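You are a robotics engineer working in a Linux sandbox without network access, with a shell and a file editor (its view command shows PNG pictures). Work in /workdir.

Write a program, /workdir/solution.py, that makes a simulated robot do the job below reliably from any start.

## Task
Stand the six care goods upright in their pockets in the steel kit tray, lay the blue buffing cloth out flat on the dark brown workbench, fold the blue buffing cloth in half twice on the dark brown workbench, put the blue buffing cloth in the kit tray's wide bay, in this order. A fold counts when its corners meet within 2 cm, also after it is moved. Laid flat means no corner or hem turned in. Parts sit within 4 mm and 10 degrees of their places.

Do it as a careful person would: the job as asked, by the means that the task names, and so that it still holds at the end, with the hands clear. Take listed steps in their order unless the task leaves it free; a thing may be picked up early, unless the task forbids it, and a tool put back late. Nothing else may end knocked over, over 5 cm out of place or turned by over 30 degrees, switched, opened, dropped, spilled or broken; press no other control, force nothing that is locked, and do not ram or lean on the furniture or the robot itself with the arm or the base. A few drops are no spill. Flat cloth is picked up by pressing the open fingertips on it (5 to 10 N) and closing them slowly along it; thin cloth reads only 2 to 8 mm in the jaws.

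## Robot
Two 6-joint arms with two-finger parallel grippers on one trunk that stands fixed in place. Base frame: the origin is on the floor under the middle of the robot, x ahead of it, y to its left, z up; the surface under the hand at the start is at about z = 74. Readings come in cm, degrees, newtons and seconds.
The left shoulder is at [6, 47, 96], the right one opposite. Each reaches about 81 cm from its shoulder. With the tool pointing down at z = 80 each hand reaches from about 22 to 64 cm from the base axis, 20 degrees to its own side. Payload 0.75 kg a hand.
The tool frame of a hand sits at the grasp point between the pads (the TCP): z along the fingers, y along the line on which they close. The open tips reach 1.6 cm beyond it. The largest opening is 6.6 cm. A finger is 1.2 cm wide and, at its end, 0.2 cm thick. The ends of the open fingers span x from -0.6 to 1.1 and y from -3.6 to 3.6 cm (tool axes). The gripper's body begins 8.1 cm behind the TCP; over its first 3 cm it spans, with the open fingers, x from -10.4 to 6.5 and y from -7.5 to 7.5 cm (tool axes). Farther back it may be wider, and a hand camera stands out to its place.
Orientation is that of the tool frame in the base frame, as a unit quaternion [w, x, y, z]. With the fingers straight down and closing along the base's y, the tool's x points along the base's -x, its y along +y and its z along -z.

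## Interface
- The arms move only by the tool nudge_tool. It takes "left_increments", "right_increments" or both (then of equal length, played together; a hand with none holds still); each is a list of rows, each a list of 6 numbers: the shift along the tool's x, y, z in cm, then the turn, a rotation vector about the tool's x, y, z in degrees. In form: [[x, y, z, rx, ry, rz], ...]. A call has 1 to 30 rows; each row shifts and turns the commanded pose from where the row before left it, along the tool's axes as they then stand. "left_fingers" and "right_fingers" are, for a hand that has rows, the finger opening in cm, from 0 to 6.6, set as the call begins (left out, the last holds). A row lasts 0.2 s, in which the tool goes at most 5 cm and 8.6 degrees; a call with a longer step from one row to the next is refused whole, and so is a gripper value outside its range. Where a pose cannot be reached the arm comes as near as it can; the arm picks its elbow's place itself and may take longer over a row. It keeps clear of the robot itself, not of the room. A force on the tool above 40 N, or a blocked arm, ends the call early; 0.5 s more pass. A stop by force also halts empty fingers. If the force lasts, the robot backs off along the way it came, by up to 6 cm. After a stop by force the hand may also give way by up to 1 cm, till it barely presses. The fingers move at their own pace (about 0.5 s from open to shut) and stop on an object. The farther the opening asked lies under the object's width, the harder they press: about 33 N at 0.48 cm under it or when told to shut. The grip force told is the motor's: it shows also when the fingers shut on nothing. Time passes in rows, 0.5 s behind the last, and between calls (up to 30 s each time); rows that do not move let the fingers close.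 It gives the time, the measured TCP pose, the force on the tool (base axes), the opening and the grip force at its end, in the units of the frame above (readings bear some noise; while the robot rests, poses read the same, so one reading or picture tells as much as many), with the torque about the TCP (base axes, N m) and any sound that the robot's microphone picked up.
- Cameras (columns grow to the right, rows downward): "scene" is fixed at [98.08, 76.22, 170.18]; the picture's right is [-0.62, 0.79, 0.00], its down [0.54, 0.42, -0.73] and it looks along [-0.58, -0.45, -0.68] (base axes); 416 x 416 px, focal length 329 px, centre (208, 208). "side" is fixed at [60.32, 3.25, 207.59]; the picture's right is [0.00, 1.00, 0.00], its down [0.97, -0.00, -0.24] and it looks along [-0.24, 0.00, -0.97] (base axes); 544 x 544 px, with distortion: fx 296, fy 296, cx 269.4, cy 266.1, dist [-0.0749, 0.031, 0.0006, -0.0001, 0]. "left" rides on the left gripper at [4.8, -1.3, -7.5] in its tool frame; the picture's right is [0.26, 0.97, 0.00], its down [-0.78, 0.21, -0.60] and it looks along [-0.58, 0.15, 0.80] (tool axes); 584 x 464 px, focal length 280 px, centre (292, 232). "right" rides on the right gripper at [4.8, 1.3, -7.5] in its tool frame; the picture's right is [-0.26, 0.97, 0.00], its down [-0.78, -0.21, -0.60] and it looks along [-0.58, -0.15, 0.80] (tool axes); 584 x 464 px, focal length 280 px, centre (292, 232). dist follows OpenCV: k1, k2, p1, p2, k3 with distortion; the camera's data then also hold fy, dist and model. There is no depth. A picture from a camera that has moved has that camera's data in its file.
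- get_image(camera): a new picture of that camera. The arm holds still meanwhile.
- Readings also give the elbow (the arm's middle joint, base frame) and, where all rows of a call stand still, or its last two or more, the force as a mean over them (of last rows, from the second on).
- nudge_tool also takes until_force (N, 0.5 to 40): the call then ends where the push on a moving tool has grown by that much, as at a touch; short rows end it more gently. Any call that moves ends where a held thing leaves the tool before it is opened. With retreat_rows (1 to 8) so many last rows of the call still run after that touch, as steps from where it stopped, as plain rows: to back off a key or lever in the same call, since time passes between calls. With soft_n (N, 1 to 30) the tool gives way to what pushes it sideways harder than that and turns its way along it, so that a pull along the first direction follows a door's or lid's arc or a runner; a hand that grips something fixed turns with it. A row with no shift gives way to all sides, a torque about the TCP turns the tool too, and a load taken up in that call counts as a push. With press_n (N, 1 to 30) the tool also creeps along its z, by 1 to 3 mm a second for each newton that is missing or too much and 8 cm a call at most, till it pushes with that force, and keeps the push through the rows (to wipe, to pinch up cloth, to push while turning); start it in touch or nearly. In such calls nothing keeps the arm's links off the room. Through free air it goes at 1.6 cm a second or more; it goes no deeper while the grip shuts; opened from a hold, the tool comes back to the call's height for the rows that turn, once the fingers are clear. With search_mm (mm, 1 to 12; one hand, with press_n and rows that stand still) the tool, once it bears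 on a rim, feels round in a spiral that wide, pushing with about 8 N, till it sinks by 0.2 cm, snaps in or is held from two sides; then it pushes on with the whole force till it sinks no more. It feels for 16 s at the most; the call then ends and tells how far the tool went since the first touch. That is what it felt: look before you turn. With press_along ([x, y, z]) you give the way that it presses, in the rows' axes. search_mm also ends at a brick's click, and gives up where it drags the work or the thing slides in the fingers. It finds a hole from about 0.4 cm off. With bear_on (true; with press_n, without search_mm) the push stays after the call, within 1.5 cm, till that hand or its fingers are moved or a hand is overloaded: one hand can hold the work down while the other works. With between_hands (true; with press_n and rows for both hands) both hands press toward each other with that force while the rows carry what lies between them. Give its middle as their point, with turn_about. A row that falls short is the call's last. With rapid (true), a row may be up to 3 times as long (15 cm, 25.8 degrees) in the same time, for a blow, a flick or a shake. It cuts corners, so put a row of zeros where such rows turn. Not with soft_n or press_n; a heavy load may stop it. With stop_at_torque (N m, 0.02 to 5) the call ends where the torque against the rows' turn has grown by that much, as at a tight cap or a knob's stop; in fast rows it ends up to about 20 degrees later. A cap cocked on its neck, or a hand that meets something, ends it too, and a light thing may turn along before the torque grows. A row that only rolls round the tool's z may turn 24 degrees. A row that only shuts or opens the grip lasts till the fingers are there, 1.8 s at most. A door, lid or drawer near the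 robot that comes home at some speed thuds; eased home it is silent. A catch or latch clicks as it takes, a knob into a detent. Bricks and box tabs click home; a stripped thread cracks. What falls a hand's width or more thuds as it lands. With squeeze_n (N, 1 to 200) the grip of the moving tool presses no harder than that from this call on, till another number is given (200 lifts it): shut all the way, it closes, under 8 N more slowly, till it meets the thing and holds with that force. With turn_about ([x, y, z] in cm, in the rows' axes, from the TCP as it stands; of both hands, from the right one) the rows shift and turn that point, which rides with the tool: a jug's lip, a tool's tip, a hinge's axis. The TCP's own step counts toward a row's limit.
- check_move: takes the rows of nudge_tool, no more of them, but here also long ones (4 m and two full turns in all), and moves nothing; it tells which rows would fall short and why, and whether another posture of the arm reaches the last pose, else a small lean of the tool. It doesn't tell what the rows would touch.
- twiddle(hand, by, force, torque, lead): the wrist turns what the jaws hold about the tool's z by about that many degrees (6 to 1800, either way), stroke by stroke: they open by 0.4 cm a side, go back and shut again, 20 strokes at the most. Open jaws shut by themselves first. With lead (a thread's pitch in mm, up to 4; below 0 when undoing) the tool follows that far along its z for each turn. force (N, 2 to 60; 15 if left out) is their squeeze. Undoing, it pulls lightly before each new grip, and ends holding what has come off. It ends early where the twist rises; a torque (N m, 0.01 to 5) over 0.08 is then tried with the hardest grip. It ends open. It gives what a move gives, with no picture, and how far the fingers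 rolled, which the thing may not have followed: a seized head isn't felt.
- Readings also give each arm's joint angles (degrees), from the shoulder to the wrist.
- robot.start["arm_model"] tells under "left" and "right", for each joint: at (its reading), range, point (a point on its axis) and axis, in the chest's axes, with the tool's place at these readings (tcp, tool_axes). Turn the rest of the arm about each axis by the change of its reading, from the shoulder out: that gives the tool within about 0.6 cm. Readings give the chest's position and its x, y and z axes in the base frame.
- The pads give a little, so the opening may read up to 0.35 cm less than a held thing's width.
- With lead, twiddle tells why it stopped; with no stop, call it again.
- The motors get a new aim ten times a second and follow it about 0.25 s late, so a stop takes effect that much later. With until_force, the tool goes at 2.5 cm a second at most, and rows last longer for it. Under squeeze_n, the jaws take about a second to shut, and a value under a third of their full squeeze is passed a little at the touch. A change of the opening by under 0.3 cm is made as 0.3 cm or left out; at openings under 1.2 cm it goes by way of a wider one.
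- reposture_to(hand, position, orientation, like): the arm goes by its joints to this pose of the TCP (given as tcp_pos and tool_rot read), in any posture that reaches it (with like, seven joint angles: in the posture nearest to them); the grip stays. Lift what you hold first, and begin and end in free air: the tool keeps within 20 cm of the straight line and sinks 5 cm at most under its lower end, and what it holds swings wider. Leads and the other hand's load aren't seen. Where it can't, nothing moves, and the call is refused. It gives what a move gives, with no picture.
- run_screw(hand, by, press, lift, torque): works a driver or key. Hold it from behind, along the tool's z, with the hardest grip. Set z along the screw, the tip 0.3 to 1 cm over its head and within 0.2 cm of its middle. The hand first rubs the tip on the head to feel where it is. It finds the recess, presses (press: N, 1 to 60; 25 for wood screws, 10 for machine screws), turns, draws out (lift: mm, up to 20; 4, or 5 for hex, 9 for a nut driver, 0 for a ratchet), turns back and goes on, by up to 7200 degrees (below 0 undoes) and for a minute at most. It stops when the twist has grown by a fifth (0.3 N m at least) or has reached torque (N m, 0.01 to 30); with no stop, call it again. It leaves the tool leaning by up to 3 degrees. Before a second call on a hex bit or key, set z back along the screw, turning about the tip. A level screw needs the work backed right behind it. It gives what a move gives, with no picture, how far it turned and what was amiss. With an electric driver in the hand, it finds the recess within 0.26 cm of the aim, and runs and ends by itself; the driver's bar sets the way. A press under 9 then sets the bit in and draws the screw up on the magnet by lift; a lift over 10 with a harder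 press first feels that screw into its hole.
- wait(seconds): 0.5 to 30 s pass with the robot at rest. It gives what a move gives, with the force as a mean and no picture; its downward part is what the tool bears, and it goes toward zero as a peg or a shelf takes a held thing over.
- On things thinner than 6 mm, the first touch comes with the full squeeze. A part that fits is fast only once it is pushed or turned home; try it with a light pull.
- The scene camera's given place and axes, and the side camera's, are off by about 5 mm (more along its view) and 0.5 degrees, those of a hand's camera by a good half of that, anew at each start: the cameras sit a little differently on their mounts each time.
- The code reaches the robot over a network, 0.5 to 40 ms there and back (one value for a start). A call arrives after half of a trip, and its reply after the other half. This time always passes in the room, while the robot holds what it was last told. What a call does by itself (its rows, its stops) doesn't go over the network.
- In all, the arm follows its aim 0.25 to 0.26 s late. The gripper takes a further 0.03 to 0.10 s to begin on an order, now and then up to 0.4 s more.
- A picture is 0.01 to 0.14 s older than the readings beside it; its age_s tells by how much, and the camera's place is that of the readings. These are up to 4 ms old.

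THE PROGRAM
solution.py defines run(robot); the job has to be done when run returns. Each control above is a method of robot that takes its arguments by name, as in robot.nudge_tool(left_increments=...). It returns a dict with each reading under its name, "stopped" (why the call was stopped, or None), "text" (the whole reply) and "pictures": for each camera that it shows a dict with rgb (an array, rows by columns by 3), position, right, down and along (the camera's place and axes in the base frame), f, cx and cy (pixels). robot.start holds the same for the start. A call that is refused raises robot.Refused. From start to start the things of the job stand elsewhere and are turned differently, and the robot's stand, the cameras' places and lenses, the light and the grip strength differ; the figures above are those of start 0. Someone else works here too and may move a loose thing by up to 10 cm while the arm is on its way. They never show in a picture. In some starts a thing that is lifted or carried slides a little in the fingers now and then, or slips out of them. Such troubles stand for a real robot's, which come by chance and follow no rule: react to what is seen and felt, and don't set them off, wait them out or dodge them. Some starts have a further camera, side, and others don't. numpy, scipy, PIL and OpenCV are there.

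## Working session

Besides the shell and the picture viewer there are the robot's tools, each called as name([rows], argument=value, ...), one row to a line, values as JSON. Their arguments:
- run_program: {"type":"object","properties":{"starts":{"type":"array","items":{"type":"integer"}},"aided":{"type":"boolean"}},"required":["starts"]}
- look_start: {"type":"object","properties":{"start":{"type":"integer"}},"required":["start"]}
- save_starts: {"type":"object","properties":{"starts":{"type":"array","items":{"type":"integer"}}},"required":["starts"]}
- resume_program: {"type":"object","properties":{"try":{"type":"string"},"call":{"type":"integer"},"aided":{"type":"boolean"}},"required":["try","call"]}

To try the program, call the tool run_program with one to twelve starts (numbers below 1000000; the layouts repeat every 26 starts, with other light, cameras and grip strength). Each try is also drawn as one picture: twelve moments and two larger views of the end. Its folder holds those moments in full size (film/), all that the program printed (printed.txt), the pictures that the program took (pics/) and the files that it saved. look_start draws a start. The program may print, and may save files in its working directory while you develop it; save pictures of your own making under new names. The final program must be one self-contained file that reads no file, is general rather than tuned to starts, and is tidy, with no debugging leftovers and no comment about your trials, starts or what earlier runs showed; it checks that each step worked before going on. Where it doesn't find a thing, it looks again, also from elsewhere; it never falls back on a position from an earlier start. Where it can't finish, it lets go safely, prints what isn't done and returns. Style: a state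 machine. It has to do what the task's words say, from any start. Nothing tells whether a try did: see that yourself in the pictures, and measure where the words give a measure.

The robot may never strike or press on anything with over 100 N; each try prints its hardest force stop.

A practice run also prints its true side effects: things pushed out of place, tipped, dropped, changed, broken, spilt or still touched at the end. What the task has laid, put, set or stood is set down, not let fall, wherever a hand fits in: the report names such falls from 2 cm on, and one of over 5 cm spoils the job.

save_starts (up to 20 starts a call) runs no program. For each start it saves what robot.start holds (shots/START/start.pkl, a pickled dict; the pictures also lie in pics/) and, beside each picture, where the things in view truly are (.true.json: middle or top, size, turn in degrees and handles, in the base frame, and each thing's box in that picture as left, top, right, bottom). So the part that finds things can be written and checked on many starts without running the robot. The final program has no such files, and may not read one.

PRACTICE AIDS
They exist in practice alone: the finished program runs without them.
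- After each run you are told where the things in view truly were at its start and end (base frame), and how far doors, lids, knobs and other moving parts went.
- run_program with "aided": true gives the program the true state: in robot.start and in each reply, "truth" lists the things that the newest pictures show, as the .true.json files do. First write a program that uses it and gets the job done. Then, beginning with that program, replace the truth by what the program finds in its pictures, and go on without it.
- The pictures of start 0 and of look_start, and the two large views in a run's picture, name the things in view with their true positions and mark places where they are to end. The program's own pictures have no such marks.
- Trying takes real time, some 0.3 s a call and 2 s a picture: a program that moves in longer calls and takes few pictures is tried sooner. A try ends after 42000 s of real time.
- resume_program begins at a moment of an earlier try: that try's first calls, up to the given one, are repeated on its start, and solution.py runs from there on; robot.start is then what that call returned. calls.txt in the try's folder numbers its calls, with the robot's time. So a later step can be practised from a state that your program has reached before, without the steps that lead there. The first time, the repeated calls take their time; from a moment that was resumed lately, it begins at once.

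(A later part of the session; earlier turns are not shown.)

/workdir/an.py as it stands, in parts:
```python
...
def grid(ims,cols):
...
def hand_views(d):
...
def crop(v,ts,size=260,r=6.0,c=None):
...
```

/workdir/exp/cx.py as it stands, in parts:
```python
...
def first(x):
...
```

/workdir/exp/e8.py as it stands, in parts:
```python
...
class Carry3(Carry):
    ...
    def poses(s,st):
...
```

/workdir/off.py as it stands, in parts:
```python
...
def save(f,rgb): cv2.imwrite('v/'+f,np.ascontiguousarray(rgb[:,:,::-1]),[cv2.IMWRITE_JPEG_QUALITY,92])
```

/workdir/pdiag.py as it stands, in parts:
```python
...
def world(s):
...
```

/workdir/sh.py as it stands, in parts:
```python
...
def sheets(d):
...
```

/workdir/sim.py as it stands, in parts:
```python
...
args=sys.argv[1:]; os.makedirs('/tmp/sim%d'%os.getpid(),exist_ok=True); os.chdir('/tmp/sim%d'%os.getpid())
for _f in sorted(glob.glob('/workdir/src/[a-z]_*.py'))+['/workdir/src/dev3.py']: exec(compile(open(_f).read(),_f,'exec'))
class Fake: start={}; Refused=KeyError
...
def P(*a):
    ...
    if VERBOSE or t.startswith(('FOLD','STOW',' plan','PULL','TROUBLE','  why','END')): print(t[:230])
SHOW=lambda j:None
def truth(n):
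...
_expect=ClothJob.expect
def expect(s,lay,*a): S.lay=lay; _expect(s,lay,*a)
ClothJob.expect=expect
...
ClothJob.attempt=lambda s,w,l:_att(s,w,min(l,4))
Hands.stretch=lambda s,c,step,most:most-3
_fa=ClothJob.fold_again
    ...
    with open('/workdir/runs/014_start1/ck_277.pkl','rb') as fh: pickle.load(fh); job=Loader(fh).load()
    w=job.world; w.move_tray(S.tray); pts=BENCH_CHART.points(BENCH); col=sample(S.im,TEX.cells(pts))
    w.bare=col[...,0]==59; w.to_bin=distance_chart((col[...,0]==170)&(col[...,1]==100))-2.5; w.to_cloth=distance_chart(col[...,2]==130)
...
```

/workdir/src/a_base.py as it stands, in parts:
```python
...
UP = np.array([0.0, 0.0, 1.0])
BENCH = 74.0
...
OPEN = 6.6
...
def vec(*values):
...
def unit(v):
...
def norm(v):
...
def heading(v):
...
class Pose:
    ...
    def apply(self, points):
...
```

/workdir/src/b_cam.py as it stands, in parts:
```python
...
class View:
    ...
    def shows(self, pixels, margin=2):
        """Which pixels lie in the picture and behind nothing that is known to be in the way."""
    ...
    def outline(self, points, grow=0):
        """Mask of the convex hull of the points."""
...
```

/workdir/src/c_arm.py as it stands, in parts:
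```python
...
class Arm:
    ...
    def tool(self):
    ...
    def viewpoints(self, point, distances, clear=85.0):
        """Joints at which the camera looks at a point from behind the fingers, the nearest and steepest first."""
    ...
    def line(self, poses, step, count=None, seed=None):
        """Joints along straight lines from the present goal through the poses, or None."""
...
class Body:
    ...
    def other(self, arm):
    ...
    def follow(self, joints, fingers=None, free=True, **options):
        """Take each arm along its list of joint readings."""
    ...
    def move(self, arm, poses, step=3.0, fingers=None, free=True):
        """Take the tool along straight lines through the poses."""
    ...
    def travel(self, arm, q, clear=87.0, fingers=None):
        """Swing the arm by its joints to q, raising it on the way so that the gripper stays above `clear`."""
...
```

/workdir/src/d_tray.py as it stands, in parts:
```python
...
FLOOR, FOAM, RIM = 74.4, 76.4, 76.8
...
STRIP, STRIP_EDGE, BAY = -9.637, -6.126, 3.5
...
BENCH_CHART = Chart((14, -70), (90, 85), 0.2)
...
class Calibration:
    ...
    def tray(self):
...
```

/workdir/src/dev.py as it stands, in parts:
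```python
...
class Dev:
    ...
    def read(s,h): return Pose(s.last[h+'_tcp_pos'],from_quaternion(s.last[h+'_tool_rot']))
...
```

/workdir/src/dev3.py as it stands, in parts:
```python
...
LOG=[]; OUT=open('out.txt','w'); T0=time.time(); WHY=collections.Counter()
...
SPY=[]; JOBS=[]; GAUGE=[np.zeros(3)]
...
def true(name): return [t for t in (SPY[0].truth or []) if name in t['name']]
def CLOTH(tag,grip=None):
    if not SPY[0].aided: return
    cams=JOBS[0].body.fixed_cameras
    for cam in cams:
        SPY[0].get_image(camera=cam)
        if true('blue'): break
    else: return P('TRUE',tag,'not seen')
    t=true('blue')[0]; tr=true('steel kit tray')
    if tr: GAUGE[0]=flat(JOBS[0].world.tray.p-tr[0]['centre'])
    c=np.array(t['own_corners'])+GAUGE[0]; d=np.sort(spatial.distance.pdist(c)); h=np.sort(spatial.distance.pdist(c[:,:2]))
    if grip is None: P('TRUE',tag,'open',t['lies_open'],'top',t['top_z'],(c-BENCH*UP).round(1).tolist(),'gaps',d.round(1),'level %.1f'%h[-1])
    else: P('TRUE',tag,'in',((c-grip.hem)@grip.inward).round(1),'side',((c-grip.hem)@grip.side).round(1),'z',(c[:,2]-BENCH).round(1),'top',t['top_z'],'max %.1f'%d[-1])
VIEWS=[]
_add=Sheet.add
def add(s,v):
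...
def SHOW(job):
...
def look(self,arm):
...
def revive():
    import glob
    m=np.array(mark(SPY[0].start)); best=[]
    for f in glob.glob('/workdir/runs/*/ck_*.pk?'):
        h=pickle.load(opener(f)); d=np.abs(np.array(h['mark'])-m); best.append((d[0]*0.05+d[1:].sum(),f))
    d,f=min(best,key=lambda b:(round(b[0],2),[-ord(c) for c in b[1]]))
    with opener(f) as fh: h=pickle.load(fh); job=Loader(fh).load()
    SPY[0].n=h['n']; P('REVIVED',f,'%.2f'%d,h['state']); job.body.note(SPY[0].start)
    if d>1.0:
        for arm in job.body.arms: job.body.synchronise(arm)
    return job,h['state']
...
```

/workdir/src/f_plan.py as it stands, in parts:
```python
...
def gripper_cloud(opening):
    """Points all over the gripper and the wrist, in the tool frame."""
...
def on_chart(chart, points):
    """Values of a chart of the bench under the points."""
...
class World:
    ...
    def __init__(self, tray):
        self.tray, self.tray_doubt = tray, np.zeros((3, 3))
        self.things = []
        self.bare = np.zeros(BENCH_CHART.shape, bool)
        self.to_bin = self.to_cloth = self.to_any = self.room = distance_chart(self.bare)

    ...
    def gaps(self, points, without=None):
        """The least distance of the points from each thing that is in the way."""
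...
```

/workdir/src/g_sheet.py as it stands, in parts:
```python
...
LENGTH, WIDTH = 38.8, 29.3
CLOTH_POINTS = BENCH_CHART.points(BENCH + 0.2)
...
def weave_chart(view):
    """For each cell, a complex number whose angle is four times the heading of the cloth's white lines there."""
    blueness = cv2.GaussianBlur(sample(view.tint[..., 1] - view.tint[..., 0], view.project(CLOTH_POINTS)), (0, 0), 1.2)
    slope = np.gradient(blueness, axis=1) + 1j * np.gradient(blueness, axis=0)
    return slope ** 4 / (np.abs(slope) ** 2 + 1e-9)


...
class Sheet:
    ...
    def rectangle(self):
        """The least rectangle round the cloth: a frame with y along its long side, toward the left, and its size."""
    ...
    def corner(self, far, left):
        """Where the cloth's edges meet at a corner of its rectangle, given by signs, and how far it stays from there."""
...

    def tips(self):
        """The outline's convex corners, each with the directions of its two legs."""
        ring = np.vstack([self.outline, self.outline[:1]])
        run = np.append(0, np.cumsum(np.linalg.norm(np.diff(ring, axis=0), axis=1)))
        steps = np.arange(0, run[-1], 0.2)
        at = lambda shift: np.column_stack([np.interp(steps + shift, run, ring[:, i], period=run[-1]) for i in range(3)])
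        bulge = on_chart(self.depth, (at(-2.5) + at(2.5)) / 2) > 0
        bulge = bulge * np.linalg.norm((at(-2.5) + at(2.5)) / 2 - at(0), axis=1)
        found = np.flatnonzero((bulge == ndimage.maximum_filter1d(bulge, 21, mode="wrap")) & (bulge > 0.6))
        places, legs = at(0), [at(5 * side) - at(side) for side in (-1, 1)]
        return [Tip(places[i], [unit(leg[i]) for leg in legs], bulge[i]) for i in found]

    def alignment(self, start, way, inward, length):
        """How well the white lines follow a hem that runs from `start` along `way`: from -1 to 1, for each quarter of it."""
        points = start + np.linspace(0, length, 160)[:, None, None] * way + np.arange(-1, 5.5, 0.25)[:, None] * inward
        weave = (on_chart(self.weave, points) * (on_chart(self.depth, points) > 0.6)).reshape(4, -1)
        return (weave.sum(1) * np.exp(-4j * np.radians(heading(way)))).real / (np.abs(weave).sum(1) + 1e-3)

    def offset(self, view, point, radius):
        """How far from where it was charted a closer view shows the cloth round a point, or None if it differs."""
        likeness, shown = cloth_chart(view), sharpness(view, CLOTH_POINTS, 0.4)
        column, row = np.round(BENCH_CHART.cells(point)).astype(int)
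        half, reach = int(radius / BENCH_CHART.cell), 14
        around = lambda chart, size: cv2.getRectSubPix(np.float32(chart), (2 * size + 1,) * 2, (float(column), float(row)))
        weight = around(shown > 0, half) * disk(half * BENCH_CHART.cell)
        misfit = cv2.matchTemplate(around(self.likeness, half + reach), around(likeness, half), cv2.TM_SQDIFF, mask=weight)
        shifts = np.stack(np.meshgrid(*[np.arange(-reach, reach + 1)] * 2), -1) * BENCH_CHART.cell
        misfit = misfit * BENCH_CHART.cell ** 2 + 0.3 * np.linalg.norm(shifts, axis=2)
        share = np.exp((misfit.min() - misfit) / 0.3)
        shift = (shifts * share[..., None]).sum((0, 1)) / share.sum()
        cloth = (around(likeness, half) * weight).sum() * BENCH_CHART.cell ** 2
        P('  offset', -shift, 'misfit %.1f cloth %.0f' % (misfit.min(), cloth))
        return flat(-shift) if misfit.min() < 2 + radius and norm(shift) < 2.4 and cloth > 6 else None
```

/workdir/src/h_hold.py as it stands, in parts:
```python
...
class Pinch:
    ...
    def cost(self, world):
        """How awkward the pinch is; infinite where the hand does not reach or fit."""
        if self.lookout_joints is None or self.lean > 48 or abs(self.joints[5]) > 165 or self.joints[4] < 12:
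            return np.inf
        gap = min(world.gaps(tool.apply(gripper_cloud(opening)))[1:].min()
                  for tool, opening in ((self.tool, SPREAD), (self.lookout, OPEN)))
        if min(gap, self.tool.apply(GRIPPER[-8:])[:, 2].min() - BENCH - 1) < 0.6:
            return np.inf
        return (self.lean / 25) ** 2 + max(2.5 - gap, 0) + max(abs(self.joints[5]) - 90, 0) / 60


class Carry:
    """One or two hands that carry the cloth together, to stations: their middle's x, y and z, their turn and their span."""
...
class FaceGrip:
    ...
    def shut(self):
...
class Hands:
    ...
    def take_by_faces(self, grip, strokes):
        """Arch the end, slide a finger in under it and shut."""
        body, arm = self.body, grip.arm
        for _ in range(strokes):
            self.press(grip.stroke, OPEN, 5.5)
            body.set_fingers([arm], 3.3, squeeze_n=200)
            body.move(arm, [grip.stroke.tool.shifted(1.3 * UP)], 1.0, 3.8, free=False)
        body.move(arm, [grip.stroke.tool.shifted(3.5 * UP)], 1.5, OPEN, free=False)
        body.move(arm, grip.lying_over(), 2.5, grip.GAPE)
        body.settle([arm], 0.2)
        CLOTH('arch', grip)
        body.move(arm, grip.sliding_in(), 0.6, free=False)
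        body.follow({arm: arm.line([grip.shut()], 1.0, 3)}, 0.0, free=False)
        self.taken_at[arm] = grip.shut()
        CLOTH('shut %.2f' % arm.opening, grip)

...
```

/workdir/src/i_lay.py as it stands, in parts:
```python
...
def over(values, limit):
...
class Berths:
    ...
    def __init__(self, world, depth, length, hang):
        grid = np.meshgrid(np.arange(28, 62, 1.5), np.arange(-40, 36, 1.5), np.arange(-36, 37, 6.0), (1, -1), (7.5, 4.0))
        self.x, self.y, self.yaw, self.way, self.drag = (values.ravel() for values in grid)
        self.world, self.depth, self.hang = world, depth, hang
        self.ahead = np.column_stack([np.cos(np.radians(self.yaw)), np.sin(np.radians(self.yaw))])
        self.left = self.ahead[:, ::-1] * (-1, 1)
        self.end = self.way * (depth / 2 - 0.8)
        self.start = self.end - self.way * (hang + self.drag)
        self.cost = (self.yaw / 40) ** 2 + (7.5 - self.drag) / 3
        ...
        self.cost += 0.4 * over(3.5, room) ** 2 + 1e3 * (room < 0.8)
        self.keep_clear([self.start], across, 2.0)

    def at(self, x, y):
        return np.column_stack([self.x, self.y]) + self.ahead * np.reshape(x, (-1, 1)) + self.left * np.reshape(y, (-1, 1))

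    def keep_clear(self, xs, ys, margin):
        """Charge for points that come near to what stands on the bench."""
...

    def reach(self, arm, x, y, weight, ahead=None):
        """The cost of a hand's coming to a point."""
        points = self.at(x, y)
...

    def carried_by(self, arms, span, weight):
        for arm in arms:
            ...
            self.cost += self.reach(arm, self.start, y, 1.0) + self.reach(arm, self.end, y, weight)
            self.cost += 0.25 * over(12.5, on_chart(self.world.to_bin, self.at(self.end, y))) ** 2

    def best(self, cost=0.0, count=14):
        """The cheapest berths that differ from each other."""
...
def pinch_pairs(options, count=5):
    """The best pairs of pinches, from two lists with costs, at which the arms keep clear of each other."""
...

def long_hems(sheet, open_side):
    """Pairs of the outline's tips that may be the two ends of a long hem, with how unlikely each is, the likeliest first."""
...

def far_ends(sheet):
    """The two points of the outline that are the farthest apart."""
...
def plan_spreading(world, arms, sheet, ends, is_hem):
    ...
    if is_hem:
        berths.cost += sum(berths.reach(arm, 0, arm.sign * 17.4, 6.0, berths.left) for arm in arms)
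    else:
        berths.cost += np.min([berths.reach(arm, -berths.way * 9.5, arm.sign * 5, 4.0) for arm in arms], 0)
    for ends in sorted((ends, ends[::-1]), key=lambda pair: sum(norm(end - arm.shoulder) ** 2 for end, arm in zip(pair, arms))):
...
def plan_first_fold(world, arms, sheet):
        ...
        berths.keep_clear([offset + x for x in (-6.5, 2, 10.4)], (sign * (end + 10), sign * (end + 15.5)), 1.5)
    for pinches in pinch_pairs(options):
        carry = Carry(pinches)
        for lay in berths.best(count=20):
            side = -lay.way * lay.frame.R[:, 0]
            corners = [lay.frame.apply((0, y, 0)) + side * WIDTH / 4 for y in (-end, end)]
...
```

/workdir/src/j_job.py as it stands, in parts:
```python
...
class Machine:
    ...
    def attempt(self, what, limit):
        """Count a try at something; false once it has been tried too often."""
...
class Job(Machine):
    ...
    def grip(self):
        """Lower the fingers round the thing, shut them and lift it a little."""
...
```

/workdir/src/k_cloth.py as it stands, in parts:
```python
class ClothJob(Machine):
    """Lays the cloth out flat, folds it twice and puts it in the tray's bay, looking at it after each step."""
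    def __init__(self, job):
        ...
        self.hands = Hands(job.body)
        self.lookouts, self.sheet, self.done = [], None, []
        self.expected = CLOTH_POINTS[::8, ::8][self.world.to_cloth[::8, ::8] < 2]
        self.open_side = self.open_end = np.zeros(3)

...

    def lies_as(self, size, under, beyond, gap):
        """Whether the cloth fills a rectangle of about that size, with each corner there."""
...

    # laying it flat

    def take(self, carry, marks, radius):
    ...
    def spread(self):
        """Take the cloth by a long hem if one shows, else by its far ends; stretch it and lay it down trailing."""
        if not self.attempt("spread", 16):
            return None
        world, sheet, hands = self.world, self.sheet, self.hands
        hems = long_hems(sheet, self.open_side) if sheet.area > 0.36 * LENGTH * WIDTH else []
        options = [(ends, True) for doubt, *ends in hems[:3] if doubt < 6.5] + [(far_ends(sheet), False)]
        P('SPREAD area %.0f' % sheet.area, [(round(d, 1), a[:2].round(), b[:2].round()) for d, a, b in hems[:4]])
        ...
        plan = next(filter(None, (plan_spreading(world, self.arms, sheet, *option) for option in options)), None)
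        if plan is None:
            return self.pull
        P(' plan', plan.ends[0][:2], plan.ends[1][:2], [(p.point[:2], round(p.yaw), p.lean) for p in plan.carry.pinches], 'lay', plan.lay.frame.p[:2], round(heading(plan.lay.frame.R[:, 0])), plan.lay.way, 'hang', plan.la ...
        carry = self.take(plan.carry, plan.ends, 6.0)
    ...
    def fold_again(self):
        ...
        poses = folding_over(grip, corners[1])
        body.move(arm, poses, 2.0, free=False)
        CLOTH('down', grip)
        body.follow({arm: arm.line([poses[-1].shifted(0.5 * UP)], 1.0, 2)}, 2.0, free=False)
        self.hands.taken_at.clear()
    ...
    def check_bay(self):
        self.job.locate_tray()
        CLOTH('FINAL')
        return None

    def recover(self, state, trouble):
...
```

```bash
cd /workdir && python3 - <<'E'
s=open('src/g_sheet.py').read()
s=s.replace('''    return slope ** 4 / (np.abs(slope) ** 2 + 1e-9)
''','''    return ndimage.uniform_filter(slope ** 4 / (np.abs(slope) ** 2 + 1e-9), 7)
''')
s=s.replace("(on_chart(self.depth, points) > 0.6)","(on_chart(self.depth, points) > 1.2)")
s=s.replace('''    def alignment(self, start, way, inward, length):
        """How well the white lines follow a hem that runs from `start` along `way`: from -1 to 1, for each quarter of it."""
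        points = start + np.linspace(0, length, 160)[:, None, None] * way + np.arange(-1, 5.5, 0.25)[:, None] * inward
''','''    def alignment(self, start, end):
        """How well the white lines on the cloth's side of a line follow it, from -1 to 1: they do along a hem that lies on top."""
        inward = unit(np.cross(end - start, UP))
        inward *= np.sign(inward @ (self.outline.mean(0) - start))
        points = np.linspace(start, end, 160)[:, None] + np.arange(0, 6, 0.25)[:, None] * inward
''')
s=s.replace('''        return (weave.sum(1) * np.exp(-4j * np.radians(heading(way)))).real / (np.abs(weave).sum(1) + 1e-3)
''','''        return np.mean((weave.sum(1) * np.exp(-4j * np.radians(heading(end - start)))).real / (np.abs(weave).sum(1) + 1e-3))
''')
open('src/g_sheet.py','w').write(s)
s=open('src/i_lay.py').read()
a=s.index('def long_hems'); b=s.index('def far_ends')
s=s[:a]+'''def long_hems(sheet):
    """Pairs of the outline's tips that may end a long hem that lies on top, with how doubtful each is, the likeliest first."""
    angle = lambda a, b: np.degrees(np.arccos(np.clip(a @ b, -1, 1)))
    found = []
    for a, b in itertools.combinations(sheet.tips(), 2):
        flaws = [min(abs(angle(*tip.legs) - 90) / 30, 1) + min(over(1.35, tip.bulge) / 0.5, 1)
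                 + min(min(angle(leg, unit(other.place - tip.place)) for leg in tip.legs) / 30, 1) for tip, other in ((a, b), (b, a))]
        shortfall = LENGTH - norm(a.place - b.place)
        doubt = 0.6 * sum(flaws) + min(flaws) + max((shortfall / 4.5) ** 2, -shortfall) + 6 * (1 - sheet.alignment(a.place, b.place))
        found.append((doubt, a.place, b.place))
    return sorted(found, key=lambda entry: entry[0])


'''+s[b:]
open('src/i_lay.py','w').write(s)
E
cat > t.py <<'E'
exec(open('sh.py').read())
for s in list(sheets('120_start1'))[1:10]:
    m=s.outline.mean(0); print(s.n)
    for d,a,b in long_hems(s)[:3]:
        print('  %.1f'%d,a[:2].round(),b[:2].round(),'len %.1f'%norm(a-b),'%.2f'%s.alignment(a,b),[int(np.argmin(np.linalg.norm(s.true[2]-p,axis=1))) for p in (a,b)],[round(float(t.bulge),2) for p in (a,b) for t in s.tips() if norm(t.place-p)<0.1])
E
python3 t.py
```

```text
337
  5.6 [49.  0.] [ 34. -28.] len 32.1 0.79 [2, 1] [1.49, 0.62]
  5.6 [49.  0.] [ 34. -28.] len 32.0 0.79 [2, 1] [1.49, 0.62]
  6.0 [ 30. -28.] [49.  0.] len 33.6 0.51 [1, 2] [1.84, 1.49]
379
  8.1 [63. 13.] [ 61. -25.] len 37.8 0.02 [3, 0] [1.01, 1.28]
  8.7 [57. 12.] [ 61. -25.] len 37.3 -0.00 [3, 0] [0.88, 1.28]
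  8.8 [ 38. -17.] [63. 13.] len 38.2 0.11 [1, 3] [1.02, 1.01]
417
  7.7 [57. 14.] [ 63. -22.] len 36.0 -0.05 [3, 0] [1.18, 1.75]
  8.4 [61. 14.] [ 63. -22.] len 35.8 0.00 [3, 0] [0.89, 1.75]
  8.4 [56. 12.] [ 63. -22.] len 34.0 0.09 [3, 0] [1.1, 1.75]
443
  8.0 [ 39. -15.] [67.  5.] len 35.0 0.31 [1, 3] [1.51, 0.89]
  9.2 [ 41. -11.] [67.  5.] len 30.8 0.68 [1, 3] [1.27, 0.89]
  9.4 [57. 11.] [ 56. -23.] len 34.3 0.03 [3, 0] [1.46, 0.64]
481
  8.2 [59. 10.] [ 68. -20.] len 31.7 0.34 [3, 0] [1.27, 1.49]
  10.4 [65. 13.] [ 68. -20.] len 33.0 0.03 [3, 0] [0.9, 1.49]
  10.6 [ 45. -13.] [69.  9.] len 32.2 0.43 [1, 3] [0.93, 0.93]
517
  3.8 [ 28. -28.] [42.  5.] len 35.3 0.66 [1, 2] [1.34, 1.55]
  4.6 [42.  5.] [ 32. -28.] len 34.4 0.73 [2, 1] [1.55, 1.01]
  4.9 [42.  5.] [ 31. -27.] len 33.5 0.74 [2, 1] [1.55, 1.07]
556
  2.5 [ 44. -30.] [36.  6.] len 37.0 0.86 [0, 3] [1.47, 0.88]
  5.6 [64. 12.] [ 64. -23.] len 35.1 0.42 [2, 1] [1.38, 1.15]
  7.4 [36.  6.] [64. 12.] len 29.2 0.87 [3, 2] [0.88, 1.38]
594
  1.3 [54. 16.] [ 57. -23.] len 38.4 0.90 [2, 1] [1.44, 1.47]
  2.3 [ 29. -24.] [26. 10.] len 34.2 0.87 [0, 3] [1.51, 1.64]
  4.4 [ 29. -24.] [32. 12.] len 35.7 0.72 [0, 3] [1.51, 0.62]
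628
  1.0 [40. -3.] [ 51. -40.] len 38.1 0.90 [2, 1] [1.33, 1.4]
  2.2 [ 39. -44.] [27. -7.] len 38.8 0.81 [0, 3] [1.63, 1.62]
  7.6 [27. -7.] [ 51. -40.] len 40.9 0.32 [3, 1] [1.62, 1.4]
```

```bash
cd /workdir && python3 - <<'E'
s=open('src/i_lay.py').read()
s=s.replace('''    for pinches in pinch_pairs(options):
        carry = Carry(pinches)
        for lay in berths.best(count=20):
''','''    P('  why f1', [len(o) for o in options], 'least cost %.1f' % berths.cost.min(), frame.p[:2])
    for pinches in pinch_pairs(options):
        carry = Carry(pinches)
        for lay in berths.best(count=20):
''')
open('src/i_lay.py','w').write(s)
s=open('src/k_cloth.py').read()
s=s.replace("long_hems(sheet, self.open_side)","long_hems(sheet)").replace("doubt < 6.5","doubt < 7")
open('src/k_cloth.py','w').write(s)
s=open('sim.py').read()
s=s.replace("Hands.stretch=lambda","Sheet.alignment=lambda s,a,b:0.8\nHands.stretch=lambda",1)
open('sim.py','w').write(s)
E
timeout 280 python3 -u sim.py 4 10 11 14 24 25 2>&1 | sed 's/array//g; s/  */ /g' | grep -E '^==|f1|FOLD1' | uniq | cut -c1-200 | head -40
```

```text
== layout 4 tray [36.5 26.9] 171 table [ 55. -35.5]
 why f1 [2, 0] least cost 2.5 [ 44.5 -11.49]
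== layout 10 tray [33.7 24.3] -86 table [ 55. -35.5]
 why f1 [2, 0] least cost 3.1 [ 44.5 -11.49]
== layout 11 tray [35.2 26.6] 89 table [ 55. -35.5]
 why f1 [2, 0] least cost 2.5 [ 44.5 -11.49]
== layout 14 tray [35.7 24.8] 74 table [ 55. -35.5]
 why f1 [2, 0] least cost 4.0 [ 44.5 -13. ]
== layout 24 tray [32.7 21.2] 94 table [ 50. -40.5]
 why f1 [2, 0] least cost 5.5 [ 43.08 -14.5 ]
== layout 25 tray [34.7 22.7] 7 table [ 55. -35.5]
 why f1 [2, 0] least cost 3.1 [ 44.5 -11.49]
```

```bash
cd /workdir && cp src/h_hold.py /tmp/h.py && python3 - <<'E'
s=open('src/h_hold.py').read()
s=s.replace('''self.joints[4] < 12:
''','''self.joints[4] < 12:
            P('  why pinch', self.point, self.yaw, self.joints, self.lookout_joints, self.lookout.p) if self.eye_distance==25 else 0
''').replace('''- BENCH - 1) < 0.6:
''','''- BENCH - 1) < 0.6:
            P('  why gap', self.point, self.yaw, world.gaps(self.tool.apply(gripper_cloud(4.))),world.gaps(self.lookout.apply(gripper_cloud(4.)))) if self.eye_distance==25 else 0
''')
open('src/h_hold.py','w').write(s)
E
timeout 280 python3 -u sim.py 10 2>&1 | sed 's/array//g; s/  */ /g' | cut -c1-250 | head -8; cp /tmp/h.py src/h_hold.py
```

```text
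== layout 10 tray [33.7 24.3] -86 table [ 55. -35.5]
 plan [25.6 -8.4] [ 49.6 -25.4] [(([ 27.85, -10.15]), 235, 21.0), (([ 47.1, -23.4]), 55, 0.0)] lay [ 37. -17.5] 0 -1 hang 22.0 cost 0.4
 plan [ 48.6 -10.91] [ 25.8 -41.2] [(([ 45.85, -12.16]), -59, 43.0), (([ 26.8 , -37.95]), -14, 0.0)] lay [ 44.5 -11.5] 18 -1 hang 28.0 cost 3.6
 why gap [ 49.89 -28.04 74. ] 108.04781913757324 [ 0.2 27.69 48.05 21.13 0.37 29.41 48.61 49.54 52.23 49.99 53.69 54.12] [14.74 29.53 53.98 21.17 6.09 27.65 53.7 54.66 57.31 54.65 58.15 57.92]
 why gap [ 49.89 -28.04 74. ] -71.95218086242676 [ 0.2 32.15 52.56 22.56 -0.97 24.83 53.17 54.12 56.8 54.58 58.28 58.72] [14.74 30.31 54.83 22.51 6.77 26.55 54.59 55.62 58.32 55.66 59.17 58.95]
 why f1 [2, 0] least cost 3.1 [ 44.5 -11.49]
 plan [24.63 2.4 ] [ 36.8 -34.2] [(([26.88, 0.4 ]), -4, 0.0), (([ 36.8 , -31.45]), 18, 0.0)] lay [ 44.5 -11.5] 18 -1 hang 28.0 cost 1.6
 why gap [ 49.89 -28.04 74. ] 108.04781913757324 [ 0.2 27.69 48.05 21.13 0.37 29.41 48.61 49.54 52.23 49.99 53.69 54.12] [14.74 29.53 53.98 21.17 6.09 27.65 53.7 54.66 57.31 54.65 58.15 57.92]
```

```bash
cd /workdir && python3 - <<'E'
s=open('src/i_lay.py').read()
s=s.replace('''            self.cost += 0.25 * over(12.5, on_chart(self.world.to_bin, self.at(self.end, y))) ** 2
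''','''            self.mind_bin(self.end, y)
''')
s=s.replace('''    def reach(self, arm, x, y, weight, ahead=None):
''','''    def mind_bin(self, x, y):
        """Charge for a hand at a point whose body may come near to the bin."""
        self.cost += 0.25 * over(12.5, on_chart(self.world.to_bin, self.at(x, y))) ** 2

    def reach(self, arm, x, y, weight, ahead=None):
''')
s=s.replace('''berths.left) for arm in arms)
    else:''','''berths.left) for arm in arms)
        berths.mind_bin(0, -17.4)
    else:''')
s=s.replace('''        self.keep_clear([self.start], across, 2.0)
''','''        self.keep_clear([self.start], across, 2.0)
        for place in world.cramped:
            self.cost += 2 * np.exp(-(np.hypot(self.x - place[0], self.y - place[1]) / 4) ** 2)
''')
s=s.replace("    P('  why f1', [len(o) for o in options], 'least cost %.1f' % berths.cost.min(), frame.p[:2])\n","")
open('src/i_lay.py','w').write(s)
s=open('src/f_plan.py').read()
s=s.replace("        self.things = []\n","        self.things, self.cramped = [], []\n")
open('src/f_plan.py','w').write(s)
s=open('src/k_cloth.py').read()
s=s.replace('''        if plan is None:
            return self.pull
        P(' plan''','''        if plan is None:
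            return self.make_room(self.pull)
        P(' plan''')
s=s.replace('''        if plan is None:
            return self.spread
''','''        if plan is None:
            return self.make_room(self.spread)
''')
s=s.replace('''            self.done = []
            return self.spread
''','''            return self.make_room(self.spread)
''')
s=s.replace('''            self.done = []
            return self.pull
''','''            return self.make_room(self.pull)
''')
s=s.replace('''    # laying it flat
''','''    def make_room(self, state):
        """The hands cannot go on where the cloth lies: begin again with `state`, and shun that place."""
        P('TROUBLE cramped', self.sheet.rectangle()[0].p)
        self.world.cramped.append(self.sheet.rectangle()[0].p)
        self.done = []
        return state

    # laying it flat
''')
open('src/k_cloth.py','w').write(s)
s=open('sim.py').read()
s=s.replace("w=job.world; ","w=job.world; w.cramped=[]; ")
open('sim.py','w').write(s)
s=open('src/dev3.py').read()
s=s.replace("    SPY[0].n=h['n'];","    (job.world.__dict__).setdefault('cramped',[]); SPY[0].n=h['n'];")
open('src/dev3.py','w').write(s)
E
cat > allsim.sh <<'E'
#!/bin/bash
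(timeout 560 python3 -u sim.py 0 1 2 3 4 5 6 7 8 9 10 11 12 > /tmp/s1.txt 2>&1 & timeout 560 python3 -u sim.py 13 14 15 16 17 18 19 20 21 22 23 24 25 > /tmp/s2.txt 2>&1; wait)
cat /tmp/s1.txt /tmp/s2.txt | sed 's/array//g; s/  */ /g' | grep -E "${1:-^==|END|ARMS|Error}" | sed "s/'//g; s/flat, first fold, second fold, bay/ALL/; s/table.*//" | tr '\n' ' ' | sed 's/== layout/\n/g' | cut -c1-${2:-170}
E
chmod +x allsim.sh; ./allsim.sh
```

```text
 0 tray [37.7 28.3] -89  END [ALL] {spread: 2, first fold: 1, second fold: 1, stow: 1} calls 136 sim 250 cpu 10 
 1 tray [37.1 32. ] -91  END [ALL] {spread: 2, first fold: 1, second fold: 1, stow: 1} calls 137 sim 258 cpu 9 
 2 tray [40. 24.1] -180  END [ALL] {spread: 2, first fold: 1, second fold: 1, stow: 1} calls 139 sim 254 cpu 10 
 3 tray [41.6 50.3] 177  END [ALL] {spread: 2, first fold: 1, second fold: 1, stow: 1} calls 144 sim 263 cpu 10 
 4 tray [36.5 26.9] 171  END [ALL] {spread: 2, first fold: 1, second fold: 1, stow: 1} calls 137 sim 253 cpu 10 
 5 tray [43.8 53. ] -93  END [ALL] {spread: 3, pull: 1, first fold: 1, second fold: 1, stow: 1} calls 167 sim 324 cpu 14 
 6 tray [32.5 26. ] -88  END [ALL] {spread: 3, pull: 1, first fold: 1, second fold: 1, stow: 1} calls 153 sim 285 cpu 12 
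 7 tray [35. 27.9] -92  END [ALL] {spread: 2, first fold: 1, second fold: 1, stow: 1} calls 141 sim 264 cpu 10 
 8 tray [37.6 47.5] -89  END [ALL] {spread: 2, first fold: 1, second fold: 1, stow: 1} calls 145 sim 272 cpu 14 
 9 tray [37.7 30.6] -90  END [ALL] {spread: 2, first fold: 1, second fold: 1, stow: 1} calls 136 sim 255 cpu 10 
 10 tray [33.7 24.3] -86  END [ALL] {spread: 2, first fold: 1, second fold: 1, stow: 1} calls 137 sim 257 cpu 10 
 11 tray [35.2 26.6] 89  END [ALL] {spread: 3, pull: 1, first fold: 1, second fold: 1, stow: 1} calls 158 sim 298 cpu 11 
 12 tray [42.7 53.8] 178  END [ALL] {spread: 3, pull: 1, first fold: 1, second fold: 1, stow: 1} calls 162 sim 318 cpu 13 
 13 tray [32.7 28.5] -92  END [ALL] {spread: 2, first fold: 1, second fold: 1, stow: 1} calls 143 sim 272 cpu 12 
 14 tray [35.7 24.8] 74  END [ALL] {spread: 2, first fold: 1, second fold: 1, stow: 1} calls 137 sim 255 cpu 9 
 15 tray [37.5 45.7] -100  END [ALL] {spread: 2, first fold: 1, second fold: 1, stow: 1} calls 143 sim 277 cpu 11 
 16 tray [34.8 27.7] -94  END [ALL] {spread: 3, pull: 1, first fold: 1, second fold: 1, stow: 1} calls 153 sim 284 cpu 10 
 17 tray [36.3 13.6] 91  END [] {spread: 5, pull: 4} calls 85 sim 166 cpu 25 
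 18 tray [40.3 40.8] -86  END [ALL] {spread: 2, first fold: 1, second fold: 1, stow: 1} calls 144 sim 267 cpu 14 
 19 tray [40.2 51.8] -93  END [ALL] {spread: 2, first fold: 1, second fold: 1, stow: 1} calls 142 sim 270 cpu 11 
 20 tray [38. 33.4] -90  END [ALL] {spread: 2, first fold: 1, second fold: 1, stow: 1} calls 139 sim 262 cpu 9 
 21 tray [37.5 46.2] -92  END [ALL] {spread: 3, pull: 1, first fold: 1, second fold: 1, stow: 1} calls 162 sim 317 cpu 13 
 22 tray [32.8 28.1] -94  END [ALL] {spread: 2, first fold: 1, second fold: 1, stow: 1} calls 143 sim 272 cpu 10 
 23 tray [39.5 43.4] -89  END [ALL] {spread: 3, pull: 1, first fold: 1, second fold: 1, stow: 1} calls 156 sim 302 cpu 15 
 24 tray [32.7 21.2] 94  END [ALL] {spread: 2, first fold: 1, second fold: 1, stow: 1} calls 136 sim 248 cpu 10 
 25 tray [34.7 22.7] 7  END [ALL] {spread: 3, first fold: 2, second fold: 1, stow: 1} calls 170 sim 308 cpu 12 
```

```bash
cd /workdir && cat > t.py <<'E'
exec(open('sh.py').read())
L,vs=hand_views('120_start1')
sel=[v for v in vs if v.n>=628]
print([(v.n,v.side) for v in sel])
ims=[crop(v,[],380,13,vec(37,-9,74.5) if v.n<670 else vec(33,29,75)) for v in sel if v.n not in(632,659)]
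save('a.jpg',grid(ims,4))
E
python3 t.py
```

```text
[(630, 'right'), (632, 'right'), (653, 'right'), (655, 'right'), (659, 'left'), (661, 'left'), (685, 'left')]
```

View /workdir/v/a.jpg

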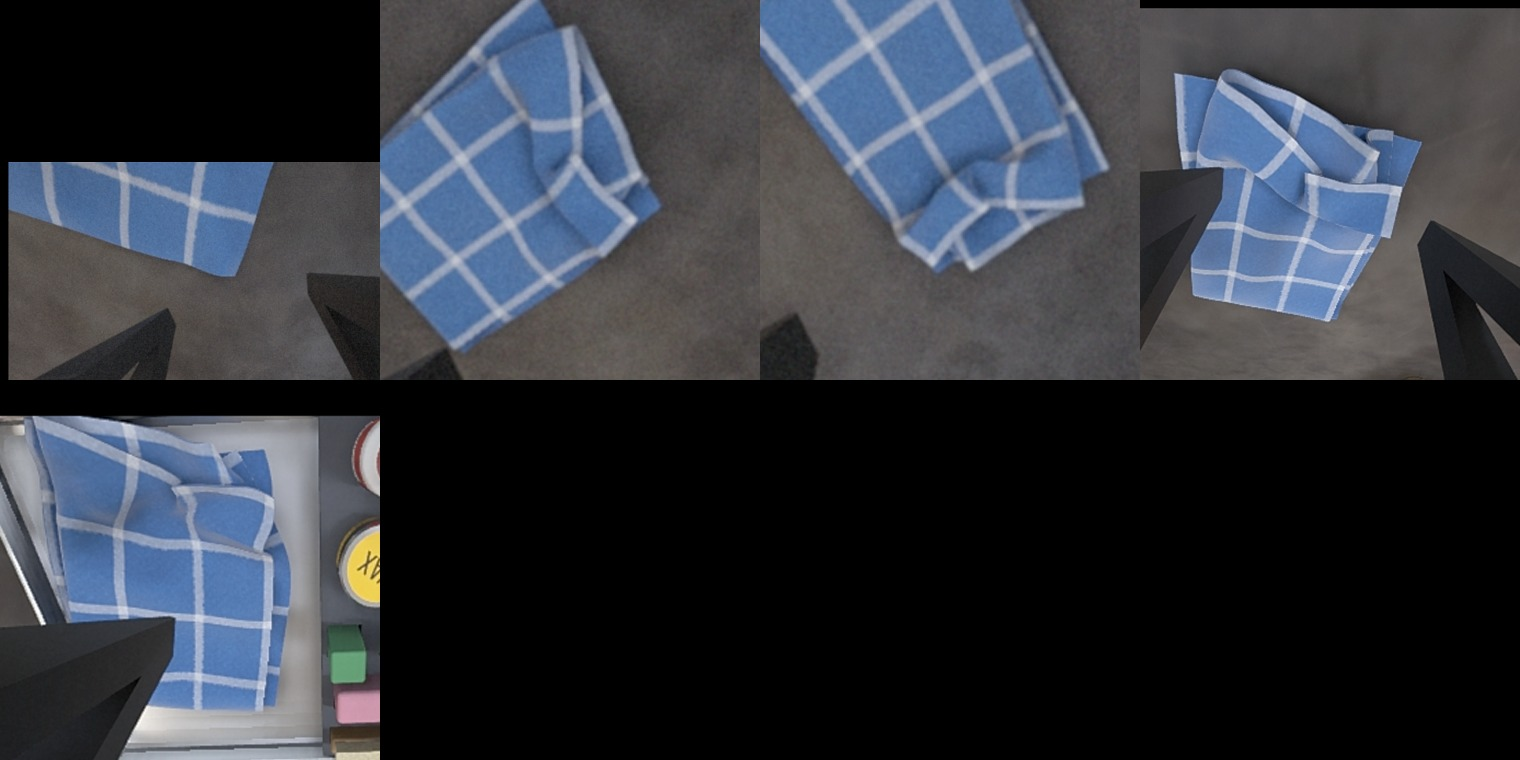

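```bash
cd /workdir && cat sidecrop.py; ls runs/120_start1/pics | grep png | tail -22 | tr '\n' ' '; cat exp/h3.py | head -70
```

```text
import cv2,sys,json,numpy as np
# sidecrop.py RUN n... -> v/<n>_side.png, bench region around (42,-7)
from an import *
for n in sys.argv[2:]:
    f=f'runs/{sys.argv[1]}/pics/{n}'; j=json.load(open(f+'.json')); j['rgb']=cv2.imread(f+'.png')[:,:,::-1]; v=View(j)
    c=v.project(vec(42,-4,76)); r=v.focal[0]*40/v.pose.local(vec(42,-4,76))[2]; k=292/r
    cv2.imwrite(f'v/{n}.png',cv2.warpAffine(cv2.imread(f+'.png'),np.array([[k,0,292-k*c[0]],[0,k,232-k*c[1]]]),(584,464),flags=cv2.INTER_CUBIC))
661_left.png 673_side.png 680_right.png 682_right.png 683_side.png 685_right.png 687_right.png 698_side.png 701_side.png 703_side.png 706_side.png 709_right.png 711_right.png 712_side.png 715_left.png 717_left.png 729_side.png 732_side.png 736_side.png 738_side.png 742_left.png 743_side.png BASE='/workdir/runs/089_start1/ck_347.pkl'; CALL=347
def rolled(R0,d,r): return turn(r*np.cross(UP,d))@R0
def lower_tip(p,R,o):
    return Pose(p-R@(FINGERTIP+vec(0,-np.sign(R[2,1])*o/2,0)),R)
def rel(x,tag,O,v,u):
    c=x.cloth(tag); P('ALONG',tag,((c-O)@v).round(1),'across',((c-O)@u).round(1),'z',(c[:,2]-BENCH).round(1),'top',x.t['top_z']); return c
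def face_grip(x,a,hem,v,u,k):
    b=x.b; still={a:[[0.0]*6]}; d=-v
    h=Hold2(a,hem+k.get('inside',1.3)*v,heading(v),None,0,6.6,k.get('F',5))
    b.rise(a,80); b.travel(a,a.joints_for(h.tool().shifted(4*UP),h.joints),78,6.6)
    b.move(a,[h.tool().shifted(1.2*UP)],2.5); b.settle([a],0.2)
    for i,o1 in enumerate(k.get('os',(3.3,))):
        if i: b.send(still,6.6)
        b.follow({a:list(np.linspace(a.goal,h.pressing(),5)[1:])},free=False); b.send(still,o1,squeeze_n=200); rel(x,'stroke',hem,v,u)
        b.move(a,[h.tool().shifted(1.0*UP)],1.0,o1+0.5,free=False)
    b.move(a,[tips_at(hem-3*v+3*UP,pointing_down(heading(v),25))],2.0,6.6,free=False); b.look(a); rel(x,'arch',hem,v,u)
    R0=pointing_down(heading(v)-90); R1=rolled(R0,d,k.get('roll',50)); o=k.get('o',4.0); deep=k.get('deep',2.0); up=k.get('up',0.9)
    b.move(a,[tips_at(hem-3*v+5*UP,R0),lower_tip(hem-2*v+1.5*UP,R1,o),lower_tip(hem-1.5*v+0.5*UP,R1,o)],2.5,o); b.settle([a],0.2); z0=k.get('z0',-0.1)
    b.move(a,[lower_tip(hem-1*v+z0*UP,R1,o),lower_tip(hem+0.8*v+z0*UP,R1,o),lower_tip(hem+deep*v+up*UP,R1,o)],0.6,free=False); b.look(a); rel(x,'in',hem,v,u)
    b.follow({a:a.line([lower_tip(hem+deep*v+(up+0.3)*UP,R1,0)],1,3)},0.0,free=False); rel(x,'shut %.2f'%a.opening,hem,v,u)
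    return R0
def experiment(job):
    x=X(job); L,R=x.L,x.R; b=x.b; k=variant(); still={R:[[0.0]*6]}
    c=x.cloth('strip')+vec(0,0.3,0); A,B=on_bench((c[0]+c[1])/2),on_bench((c[2]+c[3])/2); v=unit(B-A); u=-np.cross(v,UP); inset=k.get('inset',7.5); hem=A-inset*u; deep=k.get('deep',2.0)
    R0=face_grip(x,R,hem,v,u,k); pose=lambda p,r:reaching(R,p,rolled(R0,-v,r))
    G=hem-k.get('drag',26)*v+3*u; b.move(R,[pose(hem+4*UP,50),pose(G+8*UP,45)],2.5,free=False)
    c=rel(x,'dragged',tip(R),v,u)+vec(0,0.3,0); B=on_bench((c[2]+c[3])/2); v2=unit(B-on_bench(tip(R)+inset*u)); u2=-np.cross(v2,UP); T=B-inset*u2; F=T-19.35*v2; r=19.35-deep-k.get('slack',1.4); end=k.get('end',-45)
    if k.get('stop'): return
    sw=k.get('swing',0); ac=k.get('across',0)
    way=[pose(F+r*(-np.cos(t)*v2+np.sin(t)*UP)+0.3*UP+u2*(ac+sw)*min(1,np.degrees(t)/130),np.clip(90-k.get('lead',0)-np.degrees(t),end,45)) for t in np.radians(np.linspace(35,160,11))]
    way+=[pose(F+(r-0.3)*v2+3.0*UP+u2*(ac+0.8*sw),end),pose(F+r*v2+k.get('low',1.8)*UP+u2*ac,end)]
    b.move(R,way[:5],2.0,free=False); b.look(R); rel(x,'mid',T,v2,u2); b.move(R,way[5:],2.0,free=False); rel(x,'down',T,v2,u2); b.look(R)
    b.follow({R:R.line([way[-1].shifted(0.5*UP)],1,2)},2.0,free=False); b.move(R,[pose(T+0.5*v2+2.5*UP,end),pose(T+1*v2+10*UP,0)],1.5,free=False)
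    rel(x,'free',T,v2,u2); result(x,'two'); overview(x,R,T-9*v,(26,30,34)); keep(job,'quarter')
```

```bash
cd /workdir && python3 - <<'E'
s=open('src/g_sheet.py').read()
s=s.replace('''    def tips(self):
''','''    def strays(self, size):
        """How far at the most the outline strays from a rectangle of that size: by its corners' places, and by cuts and dents."""
        signs = np.array([(1, 1), (1, -1), (-1, -1), (-1, 1)])
        corners, cuts = zip(*[self.corner(*sign) for sign in signs])
        seen, ideal = (points @ (1, 1j) for points in (np.array(corners)[:, :2], signs * size / 2))
        fitted = seen.mean() + ideal * np.exp(1j * np.angle(np.vdot(ideal, seen - seen.mean())))
        dents = -on_chart(self.depth, np.linspace(corners, np.roll(corners, 1, axis=0), 60))
        return np.abs(seen - fitted).max(), max(*cuts, dents.max())

    def tips(self):
''')
open('src/g_sheet.py','w').write(s)
s=open('src/k_cloth.py').read()
a=s.index('    def lies_as'); b=s.index('    def expect')
s=s[:a]+'''    def lies_as(self, size, off, dent):
        """Whether the cloth fills a rectangle of about that size."""
        strays = self.sheet.strays(size)
        P('  shape', self.sheet.rectangle()[1], np.round(strays, 2))
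        return strays[0] < off and strays[1] < dent

    def decide(self):
        """Go on from the last step whose result the bench shows."""
        self.expected = CLOTH_POINTS[::8, ::8][self.sheet.depth[::8, ::8] > -1]
        CLOTH('decide')
        SHOW(self)
        if self.lies_as(vec(WIDTH, LENGTH), 0.9, 0.8):
            self.done = ["flat"]
            return self.fold_once
        if self.done[-1:] == ["first fold"] and self.lies_as(vec(WIDTH / 2, LENGTH), 1.5, 1.5):
            return self.fold_again
        if self.done[-1:] == ["second fold"] and self.lies_as(vec(WIDTH / 2, LENGTH / 2), 1.8, 2.0):
            return self.stow
        folded_twice, self.done = len(self.done) > 2, []
        return self.pull if folded_twice else self.spread

'''+s[b:]
s=s.replace('''        body.move(arm, poses, 2.0, free=False)
        CLOTH('down', grip)
''','''        body.move(arm, poses[:5], 2.0, free=False)
        CLOTH('mid', grip)
        body.move(arm, poses[5:], 2.0, free=False)
        P('  end roll', np.degrees(np.arcsin(arm.tool.R[:, 2] @ grip.inward)))
        CLOTH('down', grip)
''')
s=s.replace('''        CLOTH('FINAL')
''','''        CLOTH('FINAL')
        EXTRA(self, self.world.tray.apply((BAY, 0, FLOOR)))
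''')
s=s.replace("self.attempt(\"spread\", 16)","self.attempt(\"spread\", 24)")
open('src/k_cloth.py','w').write(s)
s=open('src/h_hold.py').read()
s=s.replace('''        body.follow({arm: arm.line([grip.shut()], 1.0, 3)}, 0.0, free=False)
''','''        CLOTH('in', grip)
        body.follow({arm: arm.line([grip.shut()], 1.0, 3)}, 0.0, free=False)
''')
open('src/h_hold.py','w').write(s)
s=open('src/g_sheet.py').read()
s=s.replace("int(radius / BENCH_CHART.cell), 14","int(radius / BENCH_CHART.cell), 20").replace("norm(shift) < 2.4","norm(shift) < 3.6")
open('src/g_sheet.py','w').write(s)
s=open('src/dev3.py').read()
s=s.replace('''    cams=JOBS[0].body.fixed_cameras
''','''    cams=JOBS[0].body.fixed_cameras
    if grip is not None: JOBS[0].body.look(grip.arm); LOG[-1]['tag']=tag; cams=[None]+cams
''').replace("        SPY[0].get_image(camera=cam)\n","        if cam: SPY[0].get_image(camera=cam)\n")
s=s.replace("    if grip is None: P('TRUE'","    TRUTH[:]=[d,t]\n    if grip is None: P('TRUE'")
s=s.replace("VIEWS=[]\n","""VIEWS=[]; TRUTH=[]; LIMIT=1350
def EXTRA(job,point):
    a=job.left; qs=list(itertools.islice(a.viewpoints(point,(26,30,34),87),30))
    for q in qs[::max(len(qs)//3,1)][:3]: job.body.travel(a,q,fingers=OPEN); job.body.look(a); LOG[-1]['tag']='bay'
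_decide=ClothJob.decide
def decide(s):
    r=_decide(s)
    if not SPY[0].aided or not TRUTH: return r
    d,t=TRUTH; P('VERDICT',r.__name__)
    if r.__name__=='fold_again' and d[1]>2.3: P('GATE strip'); s.done=[]; r=s.spread
    if r.__name__=='stow' and d[-1]>2.6: P('GATE quarter'); s.done=[]; r=s.pull
    return r if SPY[0].clock<LIMIT or r.__name__ in('fold_again','stow') else None
ClothJob.decide=decide
""")
open('src/dev3.py','w').write(s)
s=open('sim.py').read()
s=s.replace("SHOW=lambda j:None","SHOW=lambda j:None; EXTRA=lambda j,p:None")
open('sim.py','w').write(s)
E
timeout 100 python3 -u sim.py 1 -v | grep -E "shape|END|Err" | cut -c1-150; cat > t.py <<'E'
exec(open('sh.py').read())
for s in list(sheets('120_start1'))[7:]: print(s.n,[np.round(s.strays(vec(*z)),2) for z in((WIDTH,LENGTH),(WIDTH/2,LENGTH),(WIDTH/2,LENGTH/2))])
E
python3 t.py; ./mk.sh src/[a-k]_*.py src/dev3.py
```

```text
  shape [14.93 22.26] [14.43  2.22]
  shape [23.2 47.6] [5.68 7.82]
  shape [29.2 38.8] [0.05 0.2 ]
  shape [14.93 39.09] [7.3  0.38]
  shape [14.93 39.09] [0.11 0.38]
  shape [14.79 19.88] [12.19  0.24]
  shape [14.79 19.88] [0.12 0.24]
END ['flat', 'first fold', 'second fold', 'bay'] {'spread': 2, 'first fold': 1, 'second fold': 1, 'stow': 1} calls 138 sim 259 cpu 9
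556 [array([4.4 , 1.53]), array([7.67, 1.53]), array([12.69,  1.53])]
594 [array([2.5, 1.1]), array([7.34, 1.1 ]), array([12.61,  1.1 ])]
628 [array([7.86, 0.76]), array([0.54, 0.76]), array([9.85, 0.76])]
656 [array([12.55,  0.55]), array([9.96, 0.55]), array([0.42, 0.55])]
```

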